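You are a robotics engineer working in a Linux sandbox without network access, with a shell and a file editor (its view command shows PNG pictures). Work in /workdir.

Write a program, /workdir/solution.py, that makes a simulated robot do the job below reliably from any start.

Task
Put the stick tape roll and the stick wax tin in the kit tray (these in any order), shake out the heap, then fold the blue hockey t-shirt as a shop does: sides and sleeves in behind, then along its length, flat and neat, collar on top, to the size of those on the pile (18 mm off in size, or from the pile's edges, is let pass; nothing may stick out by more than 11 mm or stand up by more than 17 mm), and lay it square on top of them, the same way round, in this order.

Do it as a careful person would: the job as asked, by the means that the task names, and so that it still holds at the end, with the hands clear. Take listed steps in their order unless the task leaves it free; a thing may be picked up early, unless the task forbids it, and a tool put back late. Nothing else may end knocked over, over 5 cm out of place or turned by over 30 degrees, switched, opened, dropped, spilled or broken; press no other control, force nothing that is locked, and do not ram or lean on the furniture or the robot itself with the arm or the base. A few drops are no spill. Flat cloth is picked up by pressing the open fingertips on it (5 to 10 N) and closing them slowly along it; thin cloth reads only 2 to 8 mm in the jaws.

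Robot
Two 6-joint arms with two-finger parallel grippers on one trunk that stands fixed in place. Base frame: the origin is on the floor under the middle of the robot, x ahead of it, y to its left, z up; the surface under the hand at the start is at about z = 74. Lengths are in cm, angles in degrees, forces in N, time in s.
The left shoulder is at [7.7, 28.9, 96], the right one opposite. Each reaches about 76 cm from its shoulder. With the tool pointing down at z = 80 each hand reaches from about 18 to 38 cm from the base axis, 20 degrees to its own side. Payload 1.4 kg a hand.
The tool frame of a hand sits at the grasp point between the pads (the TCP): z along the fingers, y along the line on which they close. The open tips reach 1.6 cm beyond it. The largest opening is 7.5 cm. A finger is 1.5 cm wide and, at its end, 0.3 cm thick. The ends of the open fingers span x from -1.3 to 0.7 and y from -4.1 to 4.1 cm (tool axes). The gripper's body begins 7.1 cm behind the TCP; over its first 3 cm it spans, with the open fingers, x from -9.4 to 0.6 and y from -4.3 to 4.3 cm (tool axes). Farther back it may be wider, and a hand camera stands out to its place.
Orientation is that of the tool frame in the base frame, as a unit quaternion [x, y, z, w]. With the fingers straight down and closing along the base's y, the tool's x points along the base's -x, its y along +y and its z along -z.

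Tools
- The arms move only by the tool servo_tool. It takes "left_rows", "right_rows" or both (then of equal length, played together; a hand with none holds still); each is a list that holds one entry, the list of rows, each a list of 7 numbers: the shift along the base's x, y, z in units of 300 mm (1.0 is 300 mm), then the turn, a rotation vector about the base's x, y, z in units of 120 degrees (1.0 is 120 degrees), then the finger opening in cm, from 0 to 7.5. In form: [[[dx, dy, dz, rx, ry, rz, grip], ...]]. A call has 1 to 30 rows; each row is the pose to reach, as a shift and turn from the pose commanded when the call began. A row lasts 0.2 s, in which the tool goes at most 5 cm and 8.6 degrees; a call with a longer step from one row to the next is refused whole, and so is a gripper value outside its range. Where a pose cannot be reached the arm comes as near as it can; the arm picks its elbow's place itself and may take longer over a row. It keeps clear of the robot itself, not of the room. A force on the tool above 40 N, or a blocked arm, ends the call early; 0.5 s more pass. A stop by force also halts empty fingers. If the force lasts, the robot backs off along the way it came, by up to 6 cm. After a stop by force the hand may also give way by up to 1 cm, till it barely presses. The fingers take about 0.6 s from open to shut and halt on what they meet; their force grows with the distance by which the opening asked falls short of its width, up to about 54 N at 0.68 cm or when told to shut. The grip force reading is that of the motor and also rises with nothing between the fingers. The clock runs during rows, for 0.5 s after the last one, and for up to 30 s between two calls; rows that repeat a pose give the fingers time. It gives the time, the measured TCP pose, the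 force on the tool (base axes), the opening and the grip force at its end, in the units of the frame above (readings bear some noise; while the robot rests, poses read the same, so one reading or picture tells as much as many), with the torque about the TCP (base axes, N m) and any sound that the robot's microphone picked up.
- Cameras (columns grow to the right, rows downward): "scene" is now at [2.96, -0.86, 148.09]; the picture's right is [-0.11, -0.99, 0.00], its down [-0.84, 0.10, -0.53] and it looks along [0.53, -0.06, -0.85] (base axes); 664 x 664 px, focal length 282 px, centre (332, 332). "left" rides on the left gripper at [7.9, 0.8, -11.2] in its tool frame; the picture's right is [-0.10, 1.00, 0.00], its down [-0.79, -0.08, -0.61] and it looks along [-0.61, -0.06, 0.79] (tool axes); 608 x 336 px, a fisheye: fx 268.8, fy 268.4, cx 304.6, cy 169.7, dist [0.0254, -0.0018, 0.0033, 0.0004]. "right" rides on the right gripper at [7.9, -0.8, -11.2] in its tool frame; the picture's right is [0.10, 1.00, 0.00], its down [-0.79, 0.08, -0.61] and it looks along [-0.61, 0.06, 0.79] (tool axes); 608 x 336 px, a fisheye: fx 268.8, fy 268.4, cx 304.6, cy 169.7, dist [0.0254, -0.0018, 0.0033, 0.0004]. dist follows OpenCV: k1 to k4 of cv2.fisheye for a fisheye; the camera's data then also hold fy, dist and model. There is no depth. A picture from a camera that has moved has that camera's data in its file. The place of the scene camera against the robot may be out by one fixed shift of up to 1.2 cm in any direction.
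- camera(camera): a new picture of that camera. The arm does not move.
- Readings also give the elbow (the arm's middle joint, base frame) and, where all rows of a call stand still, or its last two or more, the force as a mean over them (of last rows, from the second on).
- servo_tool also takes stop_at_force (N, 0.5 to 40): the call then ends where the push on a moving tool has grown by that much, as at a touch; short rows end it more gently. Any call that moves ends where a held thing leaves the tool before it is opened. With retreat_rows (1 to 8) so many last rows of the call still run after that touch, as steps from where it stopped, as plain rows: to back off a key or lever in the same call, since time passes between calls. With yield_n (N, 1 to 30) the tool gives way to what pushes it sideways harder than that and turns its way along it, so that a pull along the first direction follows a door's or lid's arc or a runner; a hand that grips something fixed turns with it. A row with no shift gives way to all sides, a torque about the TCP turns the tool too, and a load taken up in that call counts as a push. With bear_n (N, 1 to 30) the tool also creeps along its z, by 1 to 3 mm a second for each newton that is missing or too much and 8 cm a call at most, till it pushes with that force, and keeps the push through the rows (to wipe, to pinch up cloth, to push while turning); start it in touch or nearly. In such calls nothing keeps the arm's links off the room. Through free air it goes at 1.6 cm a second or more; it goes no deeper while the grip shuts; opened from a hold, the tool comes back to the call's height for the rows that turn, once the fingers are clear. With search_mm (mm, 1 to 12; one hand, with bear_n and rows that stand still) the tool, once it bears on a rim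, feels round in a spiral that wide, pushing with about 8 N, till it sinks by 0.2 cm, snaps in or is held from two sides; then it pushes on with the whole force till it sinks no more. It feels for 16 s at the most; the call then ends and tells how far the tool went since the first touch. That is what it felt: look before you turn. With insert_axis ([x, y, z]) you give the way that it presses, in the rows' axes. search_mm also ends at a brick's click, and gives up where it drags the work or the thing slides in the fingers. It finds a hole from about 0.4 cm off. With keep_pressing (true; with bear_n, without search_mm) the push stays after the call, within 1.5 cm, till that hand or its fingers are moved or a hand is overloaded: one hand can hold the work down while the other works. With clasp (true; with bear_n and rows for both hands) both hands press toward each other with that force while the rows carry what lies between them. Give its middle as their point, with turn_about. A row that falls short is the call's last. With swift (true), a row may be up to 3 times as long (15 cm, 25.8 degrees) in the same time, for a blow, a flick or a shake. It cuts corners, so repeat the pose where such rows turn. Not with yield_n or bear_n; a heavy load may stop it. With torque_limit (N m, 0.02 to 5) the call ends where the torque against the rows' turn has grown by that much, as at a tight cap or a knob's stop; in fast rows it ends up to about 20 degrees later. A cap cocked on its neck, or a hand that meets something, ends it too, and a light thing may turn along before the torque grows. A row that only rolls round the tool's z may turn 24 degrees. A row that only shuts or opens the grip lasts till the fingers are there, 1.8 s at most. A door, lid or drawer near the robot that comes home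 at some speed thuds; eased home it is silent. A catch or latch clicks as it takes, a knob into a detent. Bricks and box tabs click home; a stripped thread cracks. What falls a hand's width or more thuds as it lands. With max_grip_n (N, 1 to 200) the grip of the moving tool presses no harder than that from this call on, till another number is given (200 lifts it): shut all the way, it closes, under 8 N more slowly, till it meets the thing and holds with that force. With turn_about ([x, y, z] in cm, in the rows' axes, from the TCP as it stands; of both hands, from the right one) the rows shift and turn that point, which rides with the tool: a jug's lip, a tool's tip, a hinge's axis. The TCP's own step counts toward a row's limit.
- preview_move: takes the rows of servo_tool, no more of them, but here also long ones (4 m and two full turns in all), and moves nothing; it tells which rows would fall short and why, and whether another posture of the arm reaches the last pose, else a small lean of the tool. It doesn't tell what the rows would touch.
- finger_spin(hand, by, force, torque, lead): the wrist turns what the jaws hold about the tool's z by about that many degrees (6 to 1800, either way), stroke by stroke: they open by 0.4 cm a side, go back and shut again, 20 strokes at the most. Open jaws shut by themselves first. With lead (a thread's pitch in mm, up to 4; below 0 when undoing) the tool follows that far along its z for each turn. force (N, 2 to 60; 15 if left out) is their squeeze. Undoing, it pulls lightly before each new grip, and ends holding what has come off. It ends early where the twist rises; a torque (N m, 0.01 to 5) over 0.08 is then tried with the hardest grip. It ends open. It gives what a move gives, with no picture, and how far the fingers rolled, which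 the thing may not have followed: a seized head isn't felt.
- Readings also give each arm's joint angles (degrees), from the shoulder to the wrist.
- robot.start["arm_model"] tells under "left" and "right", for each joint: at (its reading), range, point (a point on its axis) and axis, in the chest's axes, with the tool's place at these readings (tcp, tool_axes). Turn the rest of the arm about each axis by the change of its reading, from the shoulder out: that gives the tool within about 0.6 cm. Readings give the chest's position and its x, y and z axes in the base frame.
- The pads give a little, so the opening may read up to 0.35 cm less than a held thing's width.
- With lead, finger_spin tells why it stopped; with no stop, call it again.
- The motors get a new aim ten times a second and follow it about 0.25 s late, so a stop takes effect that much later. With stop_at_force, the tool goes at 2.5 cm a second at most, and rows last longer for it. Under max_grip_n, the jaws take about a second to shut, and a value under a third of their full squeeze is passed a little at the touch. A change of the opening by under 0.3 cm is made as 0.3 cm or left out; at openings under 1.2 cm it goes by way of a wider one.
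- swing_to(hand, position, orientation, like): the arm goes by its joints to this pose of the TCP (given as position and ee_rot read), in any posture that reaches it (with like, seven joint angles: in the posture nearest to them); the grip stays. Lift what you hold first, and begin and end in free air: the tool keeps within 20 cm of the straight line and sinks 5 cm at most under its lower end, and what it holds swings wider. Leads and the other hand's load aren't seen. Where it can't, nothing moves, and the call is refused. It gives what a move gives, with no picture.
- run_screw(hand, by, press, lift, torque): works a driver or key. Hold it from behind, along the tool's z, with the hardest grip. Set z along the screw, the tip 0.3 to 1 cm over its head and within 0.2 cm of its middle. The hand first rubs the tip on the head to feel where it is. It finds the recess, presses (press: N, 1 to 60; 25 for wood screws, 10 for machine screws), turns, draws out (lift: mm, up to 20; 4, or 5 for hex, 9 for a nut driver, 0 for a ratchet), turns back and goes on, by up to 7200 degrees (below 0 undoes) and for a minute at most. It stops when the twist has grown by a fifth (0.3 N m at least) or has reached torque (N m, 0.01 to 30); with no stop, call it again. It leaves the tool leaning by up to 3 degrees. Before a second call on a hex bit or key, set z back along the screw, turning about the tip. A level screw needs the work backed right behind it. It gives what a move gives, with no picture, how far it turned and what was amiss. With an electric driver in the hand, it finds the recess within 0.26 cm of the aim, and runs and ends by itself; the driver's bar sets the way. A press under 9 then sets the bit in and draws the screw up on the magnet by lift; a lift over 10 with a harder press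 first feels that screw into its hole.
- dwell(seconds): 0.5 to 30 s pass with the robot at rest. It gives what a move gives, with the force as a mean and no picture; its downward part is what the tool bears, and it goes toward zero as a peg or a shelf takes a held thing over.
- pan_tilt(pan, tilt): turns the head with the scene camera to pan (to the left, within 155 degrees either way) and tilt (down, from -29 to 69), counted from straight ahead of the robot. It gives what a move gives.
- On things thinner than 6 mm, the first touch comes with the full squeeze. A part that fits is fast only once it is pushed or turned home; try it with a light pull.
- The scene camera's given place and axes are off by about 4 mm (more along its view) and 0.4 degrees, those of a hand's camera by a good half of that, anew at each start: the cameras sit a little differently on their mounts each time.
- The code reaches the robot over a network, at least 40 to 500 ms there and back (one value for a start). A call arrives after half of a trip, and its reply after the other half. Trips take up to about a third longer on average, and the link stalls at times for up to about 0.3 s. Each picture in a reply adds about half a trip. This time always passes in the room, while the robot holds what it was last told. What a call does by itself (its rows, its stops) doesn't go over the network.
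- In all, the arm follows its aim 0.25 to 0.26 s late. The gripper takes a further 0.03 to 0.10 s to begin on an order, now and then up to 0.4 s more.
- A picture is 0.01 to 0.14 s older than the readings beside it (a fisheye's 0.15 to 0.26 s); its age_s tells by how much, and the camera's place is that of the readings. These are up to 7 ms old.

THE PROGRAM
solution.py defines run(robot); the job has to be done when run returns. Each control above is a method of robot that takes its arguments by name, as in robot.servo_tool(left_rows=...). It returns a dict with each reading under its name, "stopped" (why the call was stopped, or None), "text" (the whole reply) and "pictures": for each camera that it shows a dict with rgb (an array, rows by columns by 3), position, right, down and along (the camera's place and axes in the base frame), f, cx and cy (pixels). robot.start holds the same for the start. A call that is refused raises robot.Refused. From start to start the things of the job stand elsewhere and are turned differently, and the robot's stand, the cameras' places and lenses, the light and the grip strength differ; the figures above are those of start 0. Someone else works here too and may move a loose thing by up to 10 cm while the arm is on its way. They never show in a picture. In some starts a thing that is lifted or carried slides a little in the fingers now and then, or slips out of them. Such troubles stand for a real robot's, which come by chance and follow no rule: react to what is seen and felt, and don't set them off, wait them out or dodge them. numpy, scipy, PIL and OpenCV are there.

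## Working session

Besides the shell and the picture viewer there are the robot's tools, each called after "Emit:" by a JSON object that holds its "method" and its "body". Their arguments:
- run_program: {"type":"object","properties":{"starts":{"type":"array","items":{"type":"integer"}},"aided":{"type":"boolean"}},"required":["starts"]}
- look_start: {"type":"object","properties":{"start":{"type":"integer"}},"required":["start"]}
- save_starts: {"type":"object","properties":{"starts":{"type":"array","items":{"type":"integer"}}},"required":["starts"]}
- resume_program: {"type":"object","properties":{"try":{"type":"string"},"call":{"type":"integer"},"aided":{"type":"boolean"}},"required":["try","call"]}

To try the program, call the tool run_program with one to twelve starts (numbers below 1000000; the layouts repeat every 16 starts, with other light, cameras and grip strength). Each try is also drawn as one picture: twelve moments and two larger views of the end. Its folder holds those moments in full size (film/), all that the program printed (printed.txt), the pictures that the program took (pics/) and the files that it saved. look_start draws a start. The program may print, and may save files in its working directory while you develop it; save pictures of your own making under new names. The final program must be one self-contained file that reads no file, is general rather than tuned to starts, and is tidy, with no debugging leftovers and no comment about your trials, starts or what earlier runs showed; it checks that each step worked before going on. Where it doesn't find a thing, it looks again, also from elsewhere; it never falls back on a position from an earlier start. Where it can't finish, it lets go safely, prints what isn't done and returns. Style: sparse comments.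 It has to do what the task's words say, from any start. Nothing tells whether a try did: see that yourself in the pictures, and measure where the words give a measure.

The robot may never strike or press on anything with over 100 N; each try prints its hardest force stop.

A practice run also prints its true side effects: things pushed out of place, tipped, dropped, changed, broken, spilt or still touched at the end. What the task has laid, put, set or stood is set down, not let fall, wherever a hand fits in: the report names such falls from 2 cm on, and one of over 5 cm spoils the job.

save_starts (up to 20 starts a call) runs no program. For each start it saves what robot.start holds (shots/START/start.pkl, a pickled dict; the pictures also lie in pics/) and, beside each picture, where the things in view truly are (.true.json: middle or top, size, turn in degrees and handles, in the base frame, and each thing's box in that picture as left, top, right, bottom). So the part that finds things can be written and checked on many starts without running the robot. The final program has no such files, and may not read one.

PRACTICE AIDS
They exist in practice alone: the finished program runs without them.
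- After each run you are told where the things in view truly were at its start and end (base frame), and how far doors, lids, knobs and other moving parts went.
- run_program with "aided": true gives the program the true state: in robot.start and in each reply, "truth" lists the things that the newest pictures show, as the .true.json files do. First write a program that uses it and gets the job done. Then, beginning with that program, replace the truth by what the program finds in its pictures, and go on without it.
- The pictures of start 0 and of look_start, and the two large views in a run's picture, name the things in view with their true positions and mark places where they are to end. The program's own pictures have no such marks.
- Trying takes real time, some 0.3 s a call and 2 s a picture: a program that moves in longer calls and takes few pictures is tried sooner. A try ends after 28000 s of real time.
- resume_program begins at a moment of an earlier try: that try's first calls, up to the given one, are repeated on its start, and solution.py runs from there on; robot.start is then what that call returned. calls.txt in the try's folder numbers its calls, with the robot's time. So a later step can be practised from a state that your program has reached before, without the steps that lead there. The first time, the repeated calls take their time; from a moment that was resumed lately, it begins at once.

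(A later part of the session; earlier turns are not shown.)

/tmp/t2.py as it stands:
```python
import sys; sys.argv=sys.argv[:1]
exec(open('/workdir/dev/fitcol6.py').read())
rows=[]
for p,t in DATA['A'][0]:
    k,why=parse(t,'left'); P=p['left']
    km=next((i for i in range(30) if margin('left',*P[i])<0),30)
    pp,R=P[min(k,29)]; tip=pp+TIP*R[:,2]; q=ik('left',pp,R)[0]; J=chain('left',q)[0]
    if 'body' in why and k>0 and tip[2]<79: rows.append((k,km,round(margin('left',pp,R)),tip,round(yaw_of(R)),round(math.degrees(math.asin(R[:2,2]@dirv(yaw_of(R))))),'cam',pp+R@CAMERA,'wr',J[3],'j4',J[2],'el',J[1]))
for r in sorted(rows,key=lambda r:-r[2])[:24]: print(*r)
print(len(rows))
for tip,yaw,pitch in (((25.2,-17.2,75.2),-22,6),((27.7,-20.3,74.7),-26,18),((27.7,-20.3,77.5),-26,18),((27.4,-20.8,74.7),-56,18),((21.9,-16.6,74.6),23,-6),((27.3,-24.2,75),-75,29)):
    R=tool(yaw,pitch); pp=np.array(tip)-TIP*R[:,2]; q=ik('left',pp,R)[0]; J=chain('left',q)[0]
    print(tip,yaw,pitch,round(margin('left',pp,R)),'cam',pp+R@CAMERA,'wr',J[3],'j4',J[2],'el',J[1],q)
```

View /workdir/v/a.png

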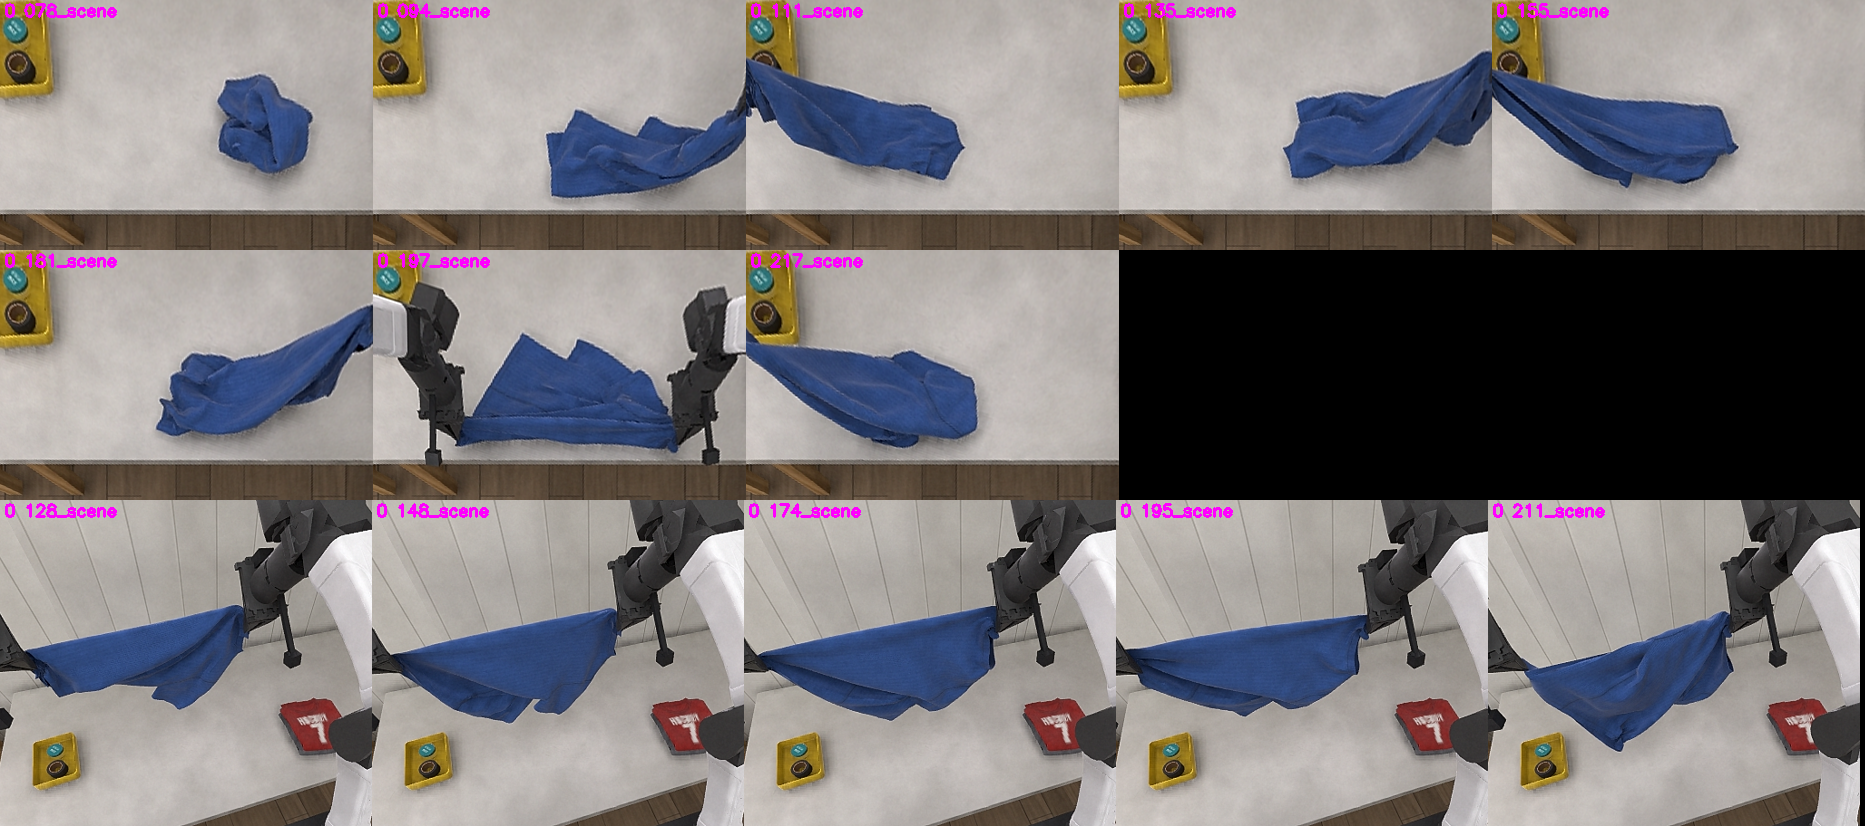

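```bash
cd /workdir; cat dev/t2.py dev/all.py; cat dev/things.py; cat dev/mock.py | head -140
```

```text
import os; os.environ['MODS']='lib vis things moves fold heap dbg'
exec(open('/workdir/dev/all.py').read())
import time
for i in range(16):
    V=View(parked(i),arms=PARK)
    class A: edge,end=find_table(V); pile=find_pile(V)
    A.tray=find_tray(V,on_table(A)); m=V.cloth(0.4); F,r=fit_shirt(m,seen=on_table(A,1))
    if r>1: print(i,A.edge,A.end,'heap',r,[(round(m,2),H.o,w) for m,H,w in find_hems(m,True)]); F=Frame((25.5,-2),0); A.tray=None
    t=time.time(); a=plan_first_side(A,F,A.tray); b=plan_first_side(A,F,None)
    print(i,A.edge,A.end,F.o,round(r,2),'| %.0f'%a[0],a[1].o,round(a[1].yaw),a[2][1],'| %.0f'%b[0],b[1].o,round(b[1].yaw),b[2][1],round(time.time()-t,1),[(round(m,2),H.o,w) for m,H,w in find_hems(m,True)][:2])
import os,sys
sys.path.insert(0,'/workdir/dev')
from util import *
__name__='lib'
for _f in os.environ.get('MODS','lib vis dbg').split():
    exec(compile(open(f'/workdir/dev/{_f}.py').read(),_f+'.py','exec'))
def hand_pose(pic,side):
    """tool pose from the camera's"""
    s=1 if side=='left' else -1
    C=np.array([[-0.10*s,1,0],[-0.79,-0.08*s,-0.61],[-0.61,-0.06*s,0.79]]).T
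    U,_,V=np.linalg.svd(C); C=U@V
    R=np.stack([pic['right'],pic['down'],pic['along']],1)@C.T
    return pic['position']-R@np.array([7.9,0.8*s,-11.2]),R
def truth0(i):
    return {t['name']:t for t in json.load(open(f'/workdir/shots/{i%16}/pics/000_scene.true.json'))['things']}
def plan_view(pic, z=TABLE, box=(10, 100, -105, 55), res=0.2):
    xs = np.arange(box[1], box[0], -res); ys = np.arange(box[3], box[2], -res)
    P = np.stack(np.broadcast_arrays(xs[:, None], ys[None, :], np.float64(z)), -1)
    V=View.__new__(View); V.pic=pic
    uv = V.pixel(P).astype(np.float32)
    return cv2.remap(pic['rgb'], uv[..., 0], uv[..., 1], cv2.INTER_CUBIC)
np.set_printoptions(precision=1,suppress=True,linewidth=180)
PARK={h:(xyz(base_of(h)+28*dirv(80*s),96),tool(80*s)) for h,s in SIDE.items()}
def parked(i): return load(sorted(glob.glob(f'/workdir/runs/00[45]_start{i%16}/pics/*scene.png'))[-1])


# ---------------------------------------------------------------- tape roll and wax tin

GRASP_Z = TABLE + 2.3
HEAD = (-18, 55)


def on_table(A, spare=0.0):
    return (GRID[..., 0] > A.edge - spare) & (GRID[..., 1] < A.end + spare - 1)


def overhang(A):
    return np.abs(GRID[..., 0] - A.edge + 3) < 3


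def look_for(A, find):
    """find(view) in the usual view, then with the arms farther off, then with the head turned."""
    A.park()
    found = find(A.scene())
    if found is None:
        A.park(angle=85)
        for pan, tilt in (HEAD, (15, 50), (-45, 50), (0, 69), (-15, 35)):
            A.robot.pan_tilt(pan=pan, tilt=tilt)
            found = find(A.scene())
            if found is not None:
                break
        A.robot.pan_tilt(pan=HEAD[0], tilt=HEAD[1])
    return found


def choose_slot(tray, hand, taken):
    """A place in the tray, in its own axes, that leaves room for the other thing."""
    slots = np.array([(a, b) for a in np.arange(-4, 4.1, 0.5) for b in np.arange(-1.6, 1.7, 0.8)])
    far = stretch_to(hand, tray(*slots.T))
    cost = 0.4 * np.maximum(far - 61, 0) ** 2 + np.abs(slots[:, 1]) + 1.5 * np.maximum(np.abs(slots[:, 0]) - 3.5, 0)
    others = slots if taken is None else tray.local(taken)[None]
    total = cost[:, None] + (cost if taken is None else 0) + 2.0 * np.maximum(7.2 - norm(slots[:, None] - others), 0) ** 2
    i, j = np.unravel_index(total.argmin(), total.shape)
    return slots[j if taken is None and far[j] > far[i] else i]


def holding_point(p, R, z):
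    return xyz(p - 0.6 * R[:2, 2] + 0.3 * R[:2, 0], z)


def plan_carry(hand, p, target, obstacles):
    """Cost and tool axes for taking a round thing at p and for setting it down, still level, at target."""
    room, options = outside_by(obstacles), []
    for pitch in range(0, 46, 5):
        puts = [(tip, tool(radial(hand, target), pitch + tip)) for tip in (0, 5, 10, 15) if pitch + tip <= 50]
        puts = [(tip, R) for tip, R in puts if min(margin(hand, holding_point(target, R, GRASP_Z + h), R) for h in (0.5, 5)) >= 3]
        for off in range(-75, 76, 15) if puts else ():
            take = tool(radial(hand, p) + off, pitch)
            at = holding_point(p, take, GRASP_Z)
            if min(margin(hand, at + h * UP, take) for h in (0, 6)) >= 3:
                *fingers, camera = sample(room, to_cell([p + 4.2 * take[:2, 1], p - 4.2 * take[:2, 1], (at + take @ CAMERA)[:2]]), 9)
                cost = (0.1 * pitch + 0.6 * puts[0][0] + 0.03 * abs(off) + 4 * sum(max(2.0 - f, 0) for f in fingers)
                        + 0.15 * max(pitch - 25, 0) * max(4.0 - max(camera, 0), 0))
                options.append((cost, take, puts[0][1]))
    return min(options, key=lambda o: o[0], default=None)


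def come_down(A, hand, name, p, find, grasp, R, opening):
    """Steers the open fingers by the hand's camera, in which find(view) tells p anew, to the place grasp(p)."""
    A.travel({hand: (grasp(p + A.offset[hand]) + 5.5 * UP, R, opening)}, clear=TABLE + 14)
    for look in range(4):
        A.last = A.robot.dwell(seconds=0.5)
        seen = find(A.close_up(hand))
        if seen is None or norm(seen - p) > 3.5:
            raise Trouble(f'the {name} is not where it was')
        miss = grasp(seen) + 3.0 * UP - A.pos(hand)
        log('  seen', seen - p, 'miss', miss)  # DEV
        if look and abs(miss @ R[:, 1]) < 0.4 and norm(miss) < 1.0:
            break
        A.move(hand, A.cmd[hand][0] + miss, n=3)
    A.offset[hand] = seen - p
    A.move(hand, A.cmd[hand][0] + miss - 3.0 * UP, n=4, stop_at_force=14)
    if A.pos(hand)[2] > grasp(seen)[2] + 1.2:
        raise Trouble(f'a finger came down on the {name}')


def take_round(A, hand, name, p, take):
    near = on_table(A, 0.5) & (norm(GRID - p) < 18)
    come_down(A, hand, name, p, lambda view: find_round(view, name, near), lambda p: holding_point(p, take, GRASP_Z), take, 7.5)
    A.move(hand, grip=0, max_grip_n=36)
    state(A, hand, 'gripped')  # DEV
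    if abs(A.width(hand) - ROUND[name][1]) > 0.8:
        raise Trouble(f'the {name} is not in the fingers')


def put_round(A, hand, name, slot, take, put):
    size, level = ROUND[name][1], A.pos(hand)[2]
    for _ in range(3):
        over = holding_point(A.tray(*slot) + A.offset[hand], put, level + 5.5)
        A.travel({hand: (over, leaned(hand, over, put), 0)}, clear=level + 5.5)
        seen = find_tray(A.scene(), on_table(A), A.tray)
        log('  tray', A.tray.o, A.tray.yaw, seen and (seen.o, seen.yaw))  # DEV
        if seen is not None and norm(seen(*slot) - A.tray(*slot)) < 1.5:
            break
        A.tray = look_for(A, lambda view: find_tray(view, on_table(A))) or A.tray
        slot = slot if norm(A.tray(*slot) - over[:2]) < norm(A.tray(*-slot) - over[:2]) else -slot
        put = rot(UP, radial(hand, A.tray(*slot)) - yaw_of(put)) @ put
    rest = level + 0.5 + 2.5 * abs(take[2, 2] - put[2, 2])
    for share in (1, 0.4):
        if abs(A.width(hand) - size) > 1.0:
            raise Trouble(f'the {name} slipped out')
        low = holding_point(A.tray(*slot * share) + A.offset[hand], put, rest) + A.cmd[hand][0] - A.pos(hand)
        put = leaned(hand, low + 4.5 * UP, put, 1.0)
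        A.move(hand, low + 4.5 * UP, put, n=2)
        A.move(hand, low, n=5, stop_at_force=10)
        state(A, hand, 'put')  # DEV
        if A.pos(hand)[2] < rest + 1.2:
            break
        A.move(hand, xyz(A.cmd[hand][0], rest + 4.5), n=2)
    else:
        raise Trouble(f'the {name} does not go down in the tray')
    A.move(hand, grip=min(size + 1.0, 7.5), max_grip_n=200)
    over = A.cmd[hand][0] + 8 * UP - 2 * xyz(put[:, 2], 0)
    A.move(hand, over, leaned(hand, over, put), n=4)


def clutter(A, view):
    return (view.plan('blue') | view.plan('teal', ROUND_TOP) | view.plan('dark', ROUND_TOP - 1)) & on_table(A)


def tray_grips(T):
    """Places on the tray's walls, each with the heading of its wall."""
    for turn in (0, 90, 180, 270):
        W, (length, width) = Frame(T.o, T.yaw + turn), TRAY[::-1] if turn % 180 else TRAY
        yield from (Frame(W(3.5 - length / 2, s * (width / 2 - 0.3)), W.yaw) for s in (1, -1))


def slide_tray(A, goals):
    """Takes the tray by a wall and slides it to the handiest of the goals."""
    T, hand, options = A.tray, 'left', []
    room = outside_by(clutter(A, A.scene()) & (distance_to_box(T, TRAY, GRID) > 0.5))

    def grasp(p, R):
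        return xyz(p, TABLE + 1.7) - TIP * R[:, 2]

    for G in (Frame(goal.o, T.yaw + wrap(goal.yaw + k - T.yaw)) for goal in goals for k in (0, 180)):
        swept = [box_corners(Frame(T.o + (G.o - T.o) * t, T.yaw + (G.yaw - T.yaw) * t), TRAY, [0]) for t in np.linspace(0.1, 1, 10)]
        bump = beyond(2.0, sample(room, to_cell(np.concatenate(swept)), 9).min())
        for ends in zip(tray_grips(T), tray_grips(G)):
            off = [abs(wrap(W.yaw - radial(hand, W.o))) for W in ends]
            for pitch in range(0, 50, 3) if max(off) < 80 else ():
                poses = [(grasp(W.o + A.offset[hand], tool(W.yaw, pitch)), tool(W.yaw, pitch)) for W in ends]
                if all(margin(hand, p + d, R) >= 2.5 for p, R in poses for d in ((1, 0, 0), 5.5 * UP)):
                    options.append((pitch + 0.2 * sum(off) + 0.1 * abs(G.yaw - T.yaw) + 15 * bump, pitch, G, *ends))
                    break
    if not options:
        raise Trouble('the tray is out of reach')
    _, pitch, G, start, end = min(options, key=lambda o: o[0])
    log('TRAY', T.o, T.yaw, 'to', G.o, G.yaw, 'grip', start.o, start.yaw, end.o, end.yaw, 'pitch', pitch, 'cost', _)  # DEV

    def find(view):
        seen = find_tray(view, on_table(A, 2), T)
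        return seen and Frame(seen.o, T.yaw + wrap(seen.yaw - T.yaw, 180))(*T.local(start.o))

    R = tool(start.yaw, pitch)
    come_down(A, hand, 'tray', start.o, find, lambda p: grasp(p, R), R, 4.0)
    A.tray_home = A.tray_home or T
    A.move(hand, grip=0, n=2)
    state(A, hand, 'wall')  # DEV
    if 0.03 < A.width(hand) < 1.5:
        at, rows = A.cmd[hand][0], []
        for t in through([[0], [1]], 2 / max(norm(G.o - T.o), 4))[:, 0]:
            W, axes = Frame(T.o + (G.o - T.o) * t, T.yaw + (G.yaw - T.yaw) * t), rot(UP, (G.yaw - T.yaw) * t) @ R
            rows.append((at + grasp(W(*T.local(start.o)), axes) - grasp(start.o, R), axes, 0))
        A.play({hand: rows})
        state(A, hand, 'slid')  # DEV
    A.move(hand, grip=3.0)
    over = A.cmd[hand][0] + 7 * UP
    A.move(hand, over, leaned(hand, over, A.cmd[hand][1]), n=3)


def bring_tray(A, goals):
    """Tells whether the tray is seen at one of the goals in the end."""
    for attempt in range(5):
        A.tray = look_for(A, lambda view: find_tray(view, on_table(A)))
        log('tray at', A.tray and (A.tray.o, A.tray.yaw), [t for t in getattr(A, 'truth', None) or [] if 'tray' in t['name']])  # DEV
        if A.tray and any(norm(A.tray.o - G.o) < 2.8 and abs(wrap(A.tray.yaw - G.yaw, 180)) < 15 for G in goals):
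            return True
        try:
            if A.tray and attempt < 4:
                slide_tray(A, goals)
        except Trouble as trouble:
            print('Trying again:', trouble)
            log('TROUBLE', trouble)  # DEV
    return False


def in_the_way(tray):
    return tray is not None and box_corners(tray, TRAY, [0])[:, 1].min() < 24


def clear_tray(A):
    """Slides the tray to the left, to be put back at the end. Tells whether it did."""
    places = [Frame((x, min(29 + half, A.end - 2 - half)), yaw) for x in (62, 66) for yaw, half in ((0, TRAY[1] / 2), (90, TRAY[0] / 2))]
    return in_the_way(A.tray) and bring_tray(A, [G for G in places if not in_the_way(Frame(G.o - [0, 2], G.yaw))])


def stow(A, name, p, taken):
    view = A.scene()
    obstacles = (clutter(A, view) | view.plan('yellow', TABLE + 2)) & (norm(GRID - p) > ROUND[name][1] / 2 + 1.2)
    options = []
    for hand in SIDE:
        slot = choose_slot(A.tray, hand, taken)
        plan = plan_carry(hand, p, A.tray(*slot), obstacles)
        options += [(*plan, hand, slot)] if plan else []
    if (not options or stretch_to('left', A.tray.o) > 59.5) and clear_tray(A):
        return
    if not options:
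        raise Trouble(f'no arm reaches both the {name} and the tray')
    _, take, put, hand, slot = min(options, key=lambda o: o[0])
    log(name, hand, p, slot, 'take', take[:, 2], 'put', put[:, 2])  # DEV
    try:
        take_round(A, hand, name, p, take)
        put_round(A, hand, name, slot, take, put)
    except Trouble:
        if A.grip[hand] == 0:
            if A.width(hand) > 2:
                A.travel({hand: (holding_point(p + A.offset[hand], take, GRASP_Z + 1.5), take, 0)}, clear=GRASP_Z + 5.5)
                A.move(hand, xyz(A.cmd[hand][0], GRASP_Z), n=3, stop_at_force=10)
            A.move(hand, grip=7.5, max_grip_n=200)
        raise


def stow_both(A):
    """Returns the names of the things that are not seen in the tray."""
    for attempt in range(10):
        A.tray = look_for(A, lambda view: find_tray(view, on_table(A)))
        places = {name: look_for(A, lambda view: find_round(view, name, on_table(A, -0.5))) for name in ROUND}
        places = {name: p for name, p in places.items() if p is not None and A.tray}
        inside = {name: p for name, p in places.items() if distance_to_box(A.tray, np.subtract(TRAY, ROUND[name][1]), p) < 0.5}
        left = [name for name in places if name not in inside]
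        log('things', A.tray and A.tray.o, places)  # DEV
        if len(inside) == len(ROUND) or attempt == 9 or (attempt > 1 and not left):
            return [name for name in ROUND if name not in inside]
        try:
            if left:
                name = left[attempt % len(left)]
                stow(A, name, places[name], next(iter(inside.values()), None))
        except Trouble as trouble:
            print('Trying again:', trouble)
            log('TROUBLE', trouble)  # DEV
"""Rough stand-in: one-layer PBD cloth without self contact, drawn into synthetic pictures."""
exec(open('/workdir/dev/all.py').read().replace("__name__='lib'","_main=__name__; __name__='lib'"))
import pickle, runpy, shutil
from matplotlib_free import inside_poly
class Refused(Exception): pass
H=2.0
def mesh():
    rim=through([*SHIRT,SHIRT[0]],0.1); idx={}; P=[]; tris=[]; quads=[]
    def pt(i,j):
        if (i,j) not in idx:
            p=np.array([i*H,j*H*1.014])
            if not inside_poly(p,SHIRT): p=rim[norm(rim-p).argmin()]
            idx[i,j]=len(P); P.append(p)
        return idx[i,j]
    for i in range(26):
        for j in range(-15,15):
            if inside_poly(np.array([(i+.5)*H,(j+.5)*H*1.014]),SHIRT):
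                q=[pt(i,j),pt(i+1,j),pt(i+1,j+1),pt(i,j+1)]; quads.append(q); tris+=[q[:3],[q[0],q[2],q[3]]]
    E={}
    for q in quads:
        for k in range(4): E[tuple(sorted((q[k],q[(k+1)%4])))]=(1,0.6)
        E[tuple(sorted((q[0],q[2])))]=(0.6,0.1); E[tuple(sorted((q[1],q[3])))]=(0.6,0.1)
    for (i,j),k in idx.items():
        for o in ((i+2,j),(i,j+2)):
            if o in idx and ((i+o[0])//2,(j+o[1])//2) in idx: E[k,idx[o]]=(0.5,0.002)
    P=np.array(P); cols=[]
    for (a,b),k in E.items():
        for used,l in cols:
            if a not in used and b not in used: break
        else: used,l=set(),[]; cols.append((used,l))
        used|={a,b}; l.append((a,b,norm(P[a]-P[b]),*k))
    return P,np.array(tris),[(c[:,0].astype(int),c[:,1].astype(int),c[:,2],c[:,3]/2,c[:,4]/2) for c in (np.array(l) for _,l in cols)]
UV,TRI,COLS=mesh()
tc=UV[TRI].mean(1); PRINT=((abs(tc[:,0]-37.5)<1.6)&(abs(tc[:,1])<6))|((abs(tc[:,0]-32)<4)&(abs(tc[:,1])<1.5))
MARK=[norm(UV-p).argmin() for p in ((0,-18.25),(0,18.25),(38.6,27.4),(38.6,-27.4),(48.4,0))]
class Mock:
    Refused=Refused
    def __init__(s,i):
        s.rng=np.random.default_rng(i); s.start=pickle.load(open(f'/workdir/shots/{i%16}/start.pkl','rb')); s.t=0; s.n=0
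        s.st={h:[np.array(s.start[h+'_position']),Rot.from_quat(s.start[h+'_ee_rot']).as_matrix(),7.5] for h in SIDE}
        s.cam=parked(i); V=View(s.cam,arms=PARK); s.E=find_table(V)[0]-1; s.pile=find_pile(V); s.tray=find_tray(V,(GRID[...,0]>s.E)&(GRID[...,1]<44)); s.wall=None
        m=V.cloth(0.4); F,r=fit_shirt(m); s.hold={}; s.force={h:0 for h in SIDE}
        s.shift=np.r_[s.rng.normal(0,0.6,2),0]
        s.X=F(*UV.T,0.2); s.V=0*s.X; s.order=np.zeros(len(UV)); s.awake=0
        if r>1:
            c=GRID[m].mean(0); X=np.c_[UV-[25,0],0*UV[:,0]]@Rot.random(random_state=i).as_matrix().T
            s.X=X*0.0+xyz(c,TABLE+30)+X; k=s.rng.integers(len(UV)); s.hold['x']=([k],np.zeros((1,3)))
            for z in [*[135]*8,*np.linspace(135,76,25)]: s.awake=2; s.step({'x':xyz(c+s.rng.normal(0,1.2,2),z)})
            del s.hold['x']; s.awake=4
            for _ in range(4): s.step({})
    def step(s,tips):
        if s.hold: s.awake=3
        if s.awake<=0: return
        s.awake-=1; N=50; dt=0.2/N; X,V=s.X,s.V
        goals=[(np.array(ix),X[ix].copy(),tips[h]+off) for h,(ix,off) in s.hold.items()]
        w=np.ones(len(X))
        for ix,_,_ in goals: w[ix]=0
        W=[(w[a]/np.maximum(w[a]+w[b],1)*2,w[b]/np.maximum(w[a]+w[b],1)*2) for a,b,*_ in COLS]
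        for k in range(N):
            V[:,2]-=500*dt; X0=X; X=X+V*dt
            for ix,a,b in goals: X[ix]=a+(b-a)*(k+1)/N
            for (a,b,L,ks,kc),(wa,wb) in zip(COLS,W):
                d=X[b]-X[a]; n=np.sqrt((d*d).sum(1))+1e-9; e=1-L/n; e*=np.where(e>0,ks,kc)
                X[a]+=d*(e*wa)[:,None]; X[b]-=d*(e*wb)[:,None]
            l=np.abs(s.pile.local(X)); g=TABLE+0.2+PILE_TOP*np.clip(np.minimum(PILE[0]/2+1-l[:,0],PILE[1]/2+1-l[:,1])/1.0,0,1)
            pen=np.where((X[:,0]>s.E)&(X0[:,2]>TABLE-0.5),g-X[:,2],0).clip(0)*w
            X[:,2]+=pen; d=X[:,:2]-X0[:,:2]; X[:,:2]-=d*np.minimum(1,0.45*np.minimum(pen,0.05)/(norm(d)+1e-9))[:,None]
            side=(X[:,0]>s.E)&(X0[:,2]<=TABLE-0.5)&(X[:,2]<TABLE)&(X[:,2]>TABLE-4); X[side,0]=s.E
            X[:,2]=X[:,2].clip(0); V=(X-X0)/dt*0.97; V[:,2]=np.where(pen>0.05,0,V[:,2])
        s.X,s.V=X,V; up=X[:,2]>g+1.2; s.order[up]=s.t+X[up,2]*0.01
    def rep(s,stopped=None):
        X=s.X.round(1); r={'stopped':stopped,'clock':s.t,'pictures':{},'text':'','truth':[dict(name='blue',own_corners=X[MARK[:4]].tolist(),neck=X[MARK[4]].tolist(),top_z=X[:,2].max())]}
        for h,(p,R,g) in s.st.items():
            r[h+'_position']=p.round(2).tolist(); r[h+'_ee_rot']=Rot.from_matrix(R).as_quat().tolist(); r[h+'_width']=g if g>0 else 0.35*(h in s.hold or (h=='left' and s.wall is not None)); r[h+'_ft_force']=[0,0,s.force[h]]; r[h+'_grasp_force']=50 if g==0 else 0
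        return r
    def servo_tool(s,**k):
        hs=[h for h in SIDE if h+'_rows' in k]; n=len(k[hs[0]+'_rows'][0]); assert 1<=n<=30; m=3 if k.get('swift') else 1
        base={h:list(s.st[h]) for h in hs}
        for h in hs:
            s.force[h]=k.get('bear_n',0)
            if k.get('bear_n',0)>1:
                p,R,_=base[h]; tip=p+TIP*R[:,2]; z=TABLE+0.3+PILE_TOP*(distance_to_box(s.pile,PILE,tip)<=0); s.st[h][0]=base[h][0]=p+(-UP*(tip[2]-z) if 'insert_axis' in k else R[:,2]*(tip[2]-z)/-R[2,2])
        for j in range(n):
            for h in hs:
                r=k[h+'_rows'][0][j]; p0,R0,_=base[h]; pp,RR,g=s.st[h]
                p=p0+np.array(r[:3])*30; R=Rot.from_rotvec(np.radians(np.array(r[3:6])*120)).as_matrix()@R0
                assert norm(p-pp)<=5*m and np.degrees(norm(turn_between(RR,R)))<=8.6*m
                q=ik(h,p,R)[0]; dq=np.abs(q-ik(h,pp,RR)[0]).max()
                if margin(h,p,R)<-1 or dq>35*m: print(f'  t={s.t:.0f} {h} row {j}/{n} margin {margin(h,p,R):.1f} p',p,'q',q.round(),'dq',round(dq))
                cam=p+R@CAMERA
                if cam[0]>s.E and cam[2]<TABLE+2.5+3.3*(distance_to_box(s.tray,TRAY,cam)<2)+4*(distance_to_box(s.pile,PILE,cam)<2): print(f'  t={s.t:.0f} {h} camera low',cam)
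                s.st[h]=[p,R,r[6]]; tip=pp+TIP*RR[:,2]
                if h=='left' and r[6]>0: s.wall=None
                if h=='left' and s.wall is not None: W=Frame(p+TIP*R[:,2],yaw_of(R)); s.tray=Frame(W(*s.wall[0]),W.yaw+s.wall[1])
                if h=='left' and r[6]==0 and g>0 and abs(distance_to_box(s.tray,TRAY,tip))<1.8 and tip[2]<TABLE+3: W=Frame(tip,yaw_of(RR)); s.wall=(W.local(s.tray.o),s.tray.yaw-W.yaw)
                elif r[6]==0 and g>0:
                    d=(s.X-tip)@RR; ix=np.where((abs(d[:,0])<1.3)&(abs(d[:,1])<2.0)&(abs(s.X[:,2]-tip[2])<3))[0]
                    if len(ix): s.hold[h]=(ix,(s.X[ix]-tip)*[0.9,0.9,0])
                elif r[6]>0 and 'bear_n' in k and norm((p-pp)[:2])>0.2 and h not in s.hold:
                    ix=np.arange(len(s.X)) if len(hs)==1 else np.where(norm((s.X-tip)[:,:2])<6)[0]; s.hold[h]=(ix,s.X[ix]-tip)
                if r[6]>0 and h in s.hold and 'bear_n' in k: s.hold[h]=(s.hold[h][0],s.hold[h][1]@rot(UP,wrap(yaw_of(R)-yaw_of(RR))).T)
                elif r[6]>0 and 'bear_n' not in k: s.hold.pop(h,None)
            gap=gap_between(*[s.st[h] for h in SIDE])
            if gap<1: print(f'  t={s.t:.0f} arms gap {gap:.1f}',*[s.st[h][0] for h in SIDE])
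            s.t+=0.2; s.step({h:p+TIP*R[:,2] for h,(p,R,g) in s.st.items()})
            if 'stop_at_force' in k and len(s.hold)==2:
                a,b=(s.hold[h][0] for h in SIDE)
                if norm(s.X[a].mean(0)-s.X[b].mean(0))>1.04*norm(UV[a][:,None]-UV[b]).min()+1: return s.rep('force')
        for _ in range(3): s.t+=0.2; s.step({h:p+TIP*R[:,2] for h,(p,R,g) in s.st.items()})
        return s.rep()
    def dwell(s,seconds): s.t+=seconds; return s.rep()
    def pan_tilt(s,**k): return s.rep()
    def camera(s,camera):
        if camera=='scene': pic=dict(s.cam); true=dict(pic,position=pic['position']+s.shift)
        else:
            p,R,g=s.st[camera]; pic=dict(s.start['pictures'][camera]); p0,R0=hand_pose(pic,camera)
            pic.update({k:R@R0.T@pic[k] for k in ('right','down','along')},position=p+R@R0.T@(pic['position']-p0)); true=pic
        V=View.__new__(View); V.pic=true; img=np.full(pic['rgb'].shape,(70,55,45),np.uint8)
        def poly(P,c,step=None):
            P=through([*P,P[0]],step) if step else P
            cv2.fillPoly(img,[np.round(V.pixel(P)*8).astype(np.int32)],c,cv2.LINE_8,3)
        poly(np.array([(s.E,70,74),(110,70,74),(110,-120,74),(s.E,-120,74.)]),(200,200,196),2)
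        for F,size,hs,c in ((s.tray,TRAY,(0,3.5),(220,190,30)),(s.pile,PILE,(0,2),(110,110,115)),(s.pile,PILE,(2.5,3.8),(160,35,35))): img[V.covered(box_corners(F,size,hs))]=c
        for a,size in ((4,(3,12)),(-2,(9,3))): img[V.covered(box_corners(Frame(s.pile(a,0),s.pile.yaw),size,(4.1,4.1)))]=230
        T=s.X[TRI]; nrm=np.cross(T[:,1]-T[:,0],T[:,2]-T[:,0]); front=(nrm*(true['position']-T[:,0])).sum(1)<0; o=s.order[TRI].mean(1)
        rank=o.argsort().argsort()/len(o); px=np.round(V.pixel(T)*8).astype(np.int32)
        for i in np.argsort(o+1e3*np.maximum(T[:,:,2].mean(1)-80,0)):
            if T[i,0,2]>TABLE-0.5 or T[i,0,0]<s.E: cv2.fillConvexPoly(img,px[i],(225,225,225) if front[i] and PRINT[i] else tuple(int(c*(0.85+0.25*front[i]+0.1*rank[i])) for c in (60,100,170)),cv2.LINE_8,3)
        img[V.behind_arms({h:s.st[h][:2] for h in SIDE}) if camera=='scene' else grown(V.behind_fingers(*s.st[camera])&(V.covered(np.array([p+R@v for v in ((-15,-9,2),(-15,9,2),(2,-9,2),(2,9,2),(-9,-9,-9),(-9,9,-9))]))),-3)]=60
        pic['rgb']=img; s.n+=1; f=f'pics/{s.n:03d}_{camera}'
        Image.fromarray(img).save(f+'.png'); json.dump({k:(v.tolist() if isinstance(v,np.ndarray) else v) for k,v in pic.items() if k!='rgb'},open(f+'.json','w'))
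        r=s.rep(); r['pictures']={camera:pic}; return r
if _main=='__main__':
    for i in map(int,sys.argv[1:]):
        d=f'/workdir/runs/mock_start{i}'; shutil.rmtree(d,True); os.makedirs(d+'/pics'); os.chdir(d)
        g=runpy.run_path('/workdir/solution.py'); G=g['run'].__globals__; m=Mock(i)
        def things(A): A.tray=find_tray(A.scene(),G['on_table'](A)); return []
        G['OPT']['hint']=getattr(m,'G',None); G['stow_both']=things; t=time.time(); g['run'](m); print('start',i,'time',round(m.t),'real',round(time.time()-t))
```

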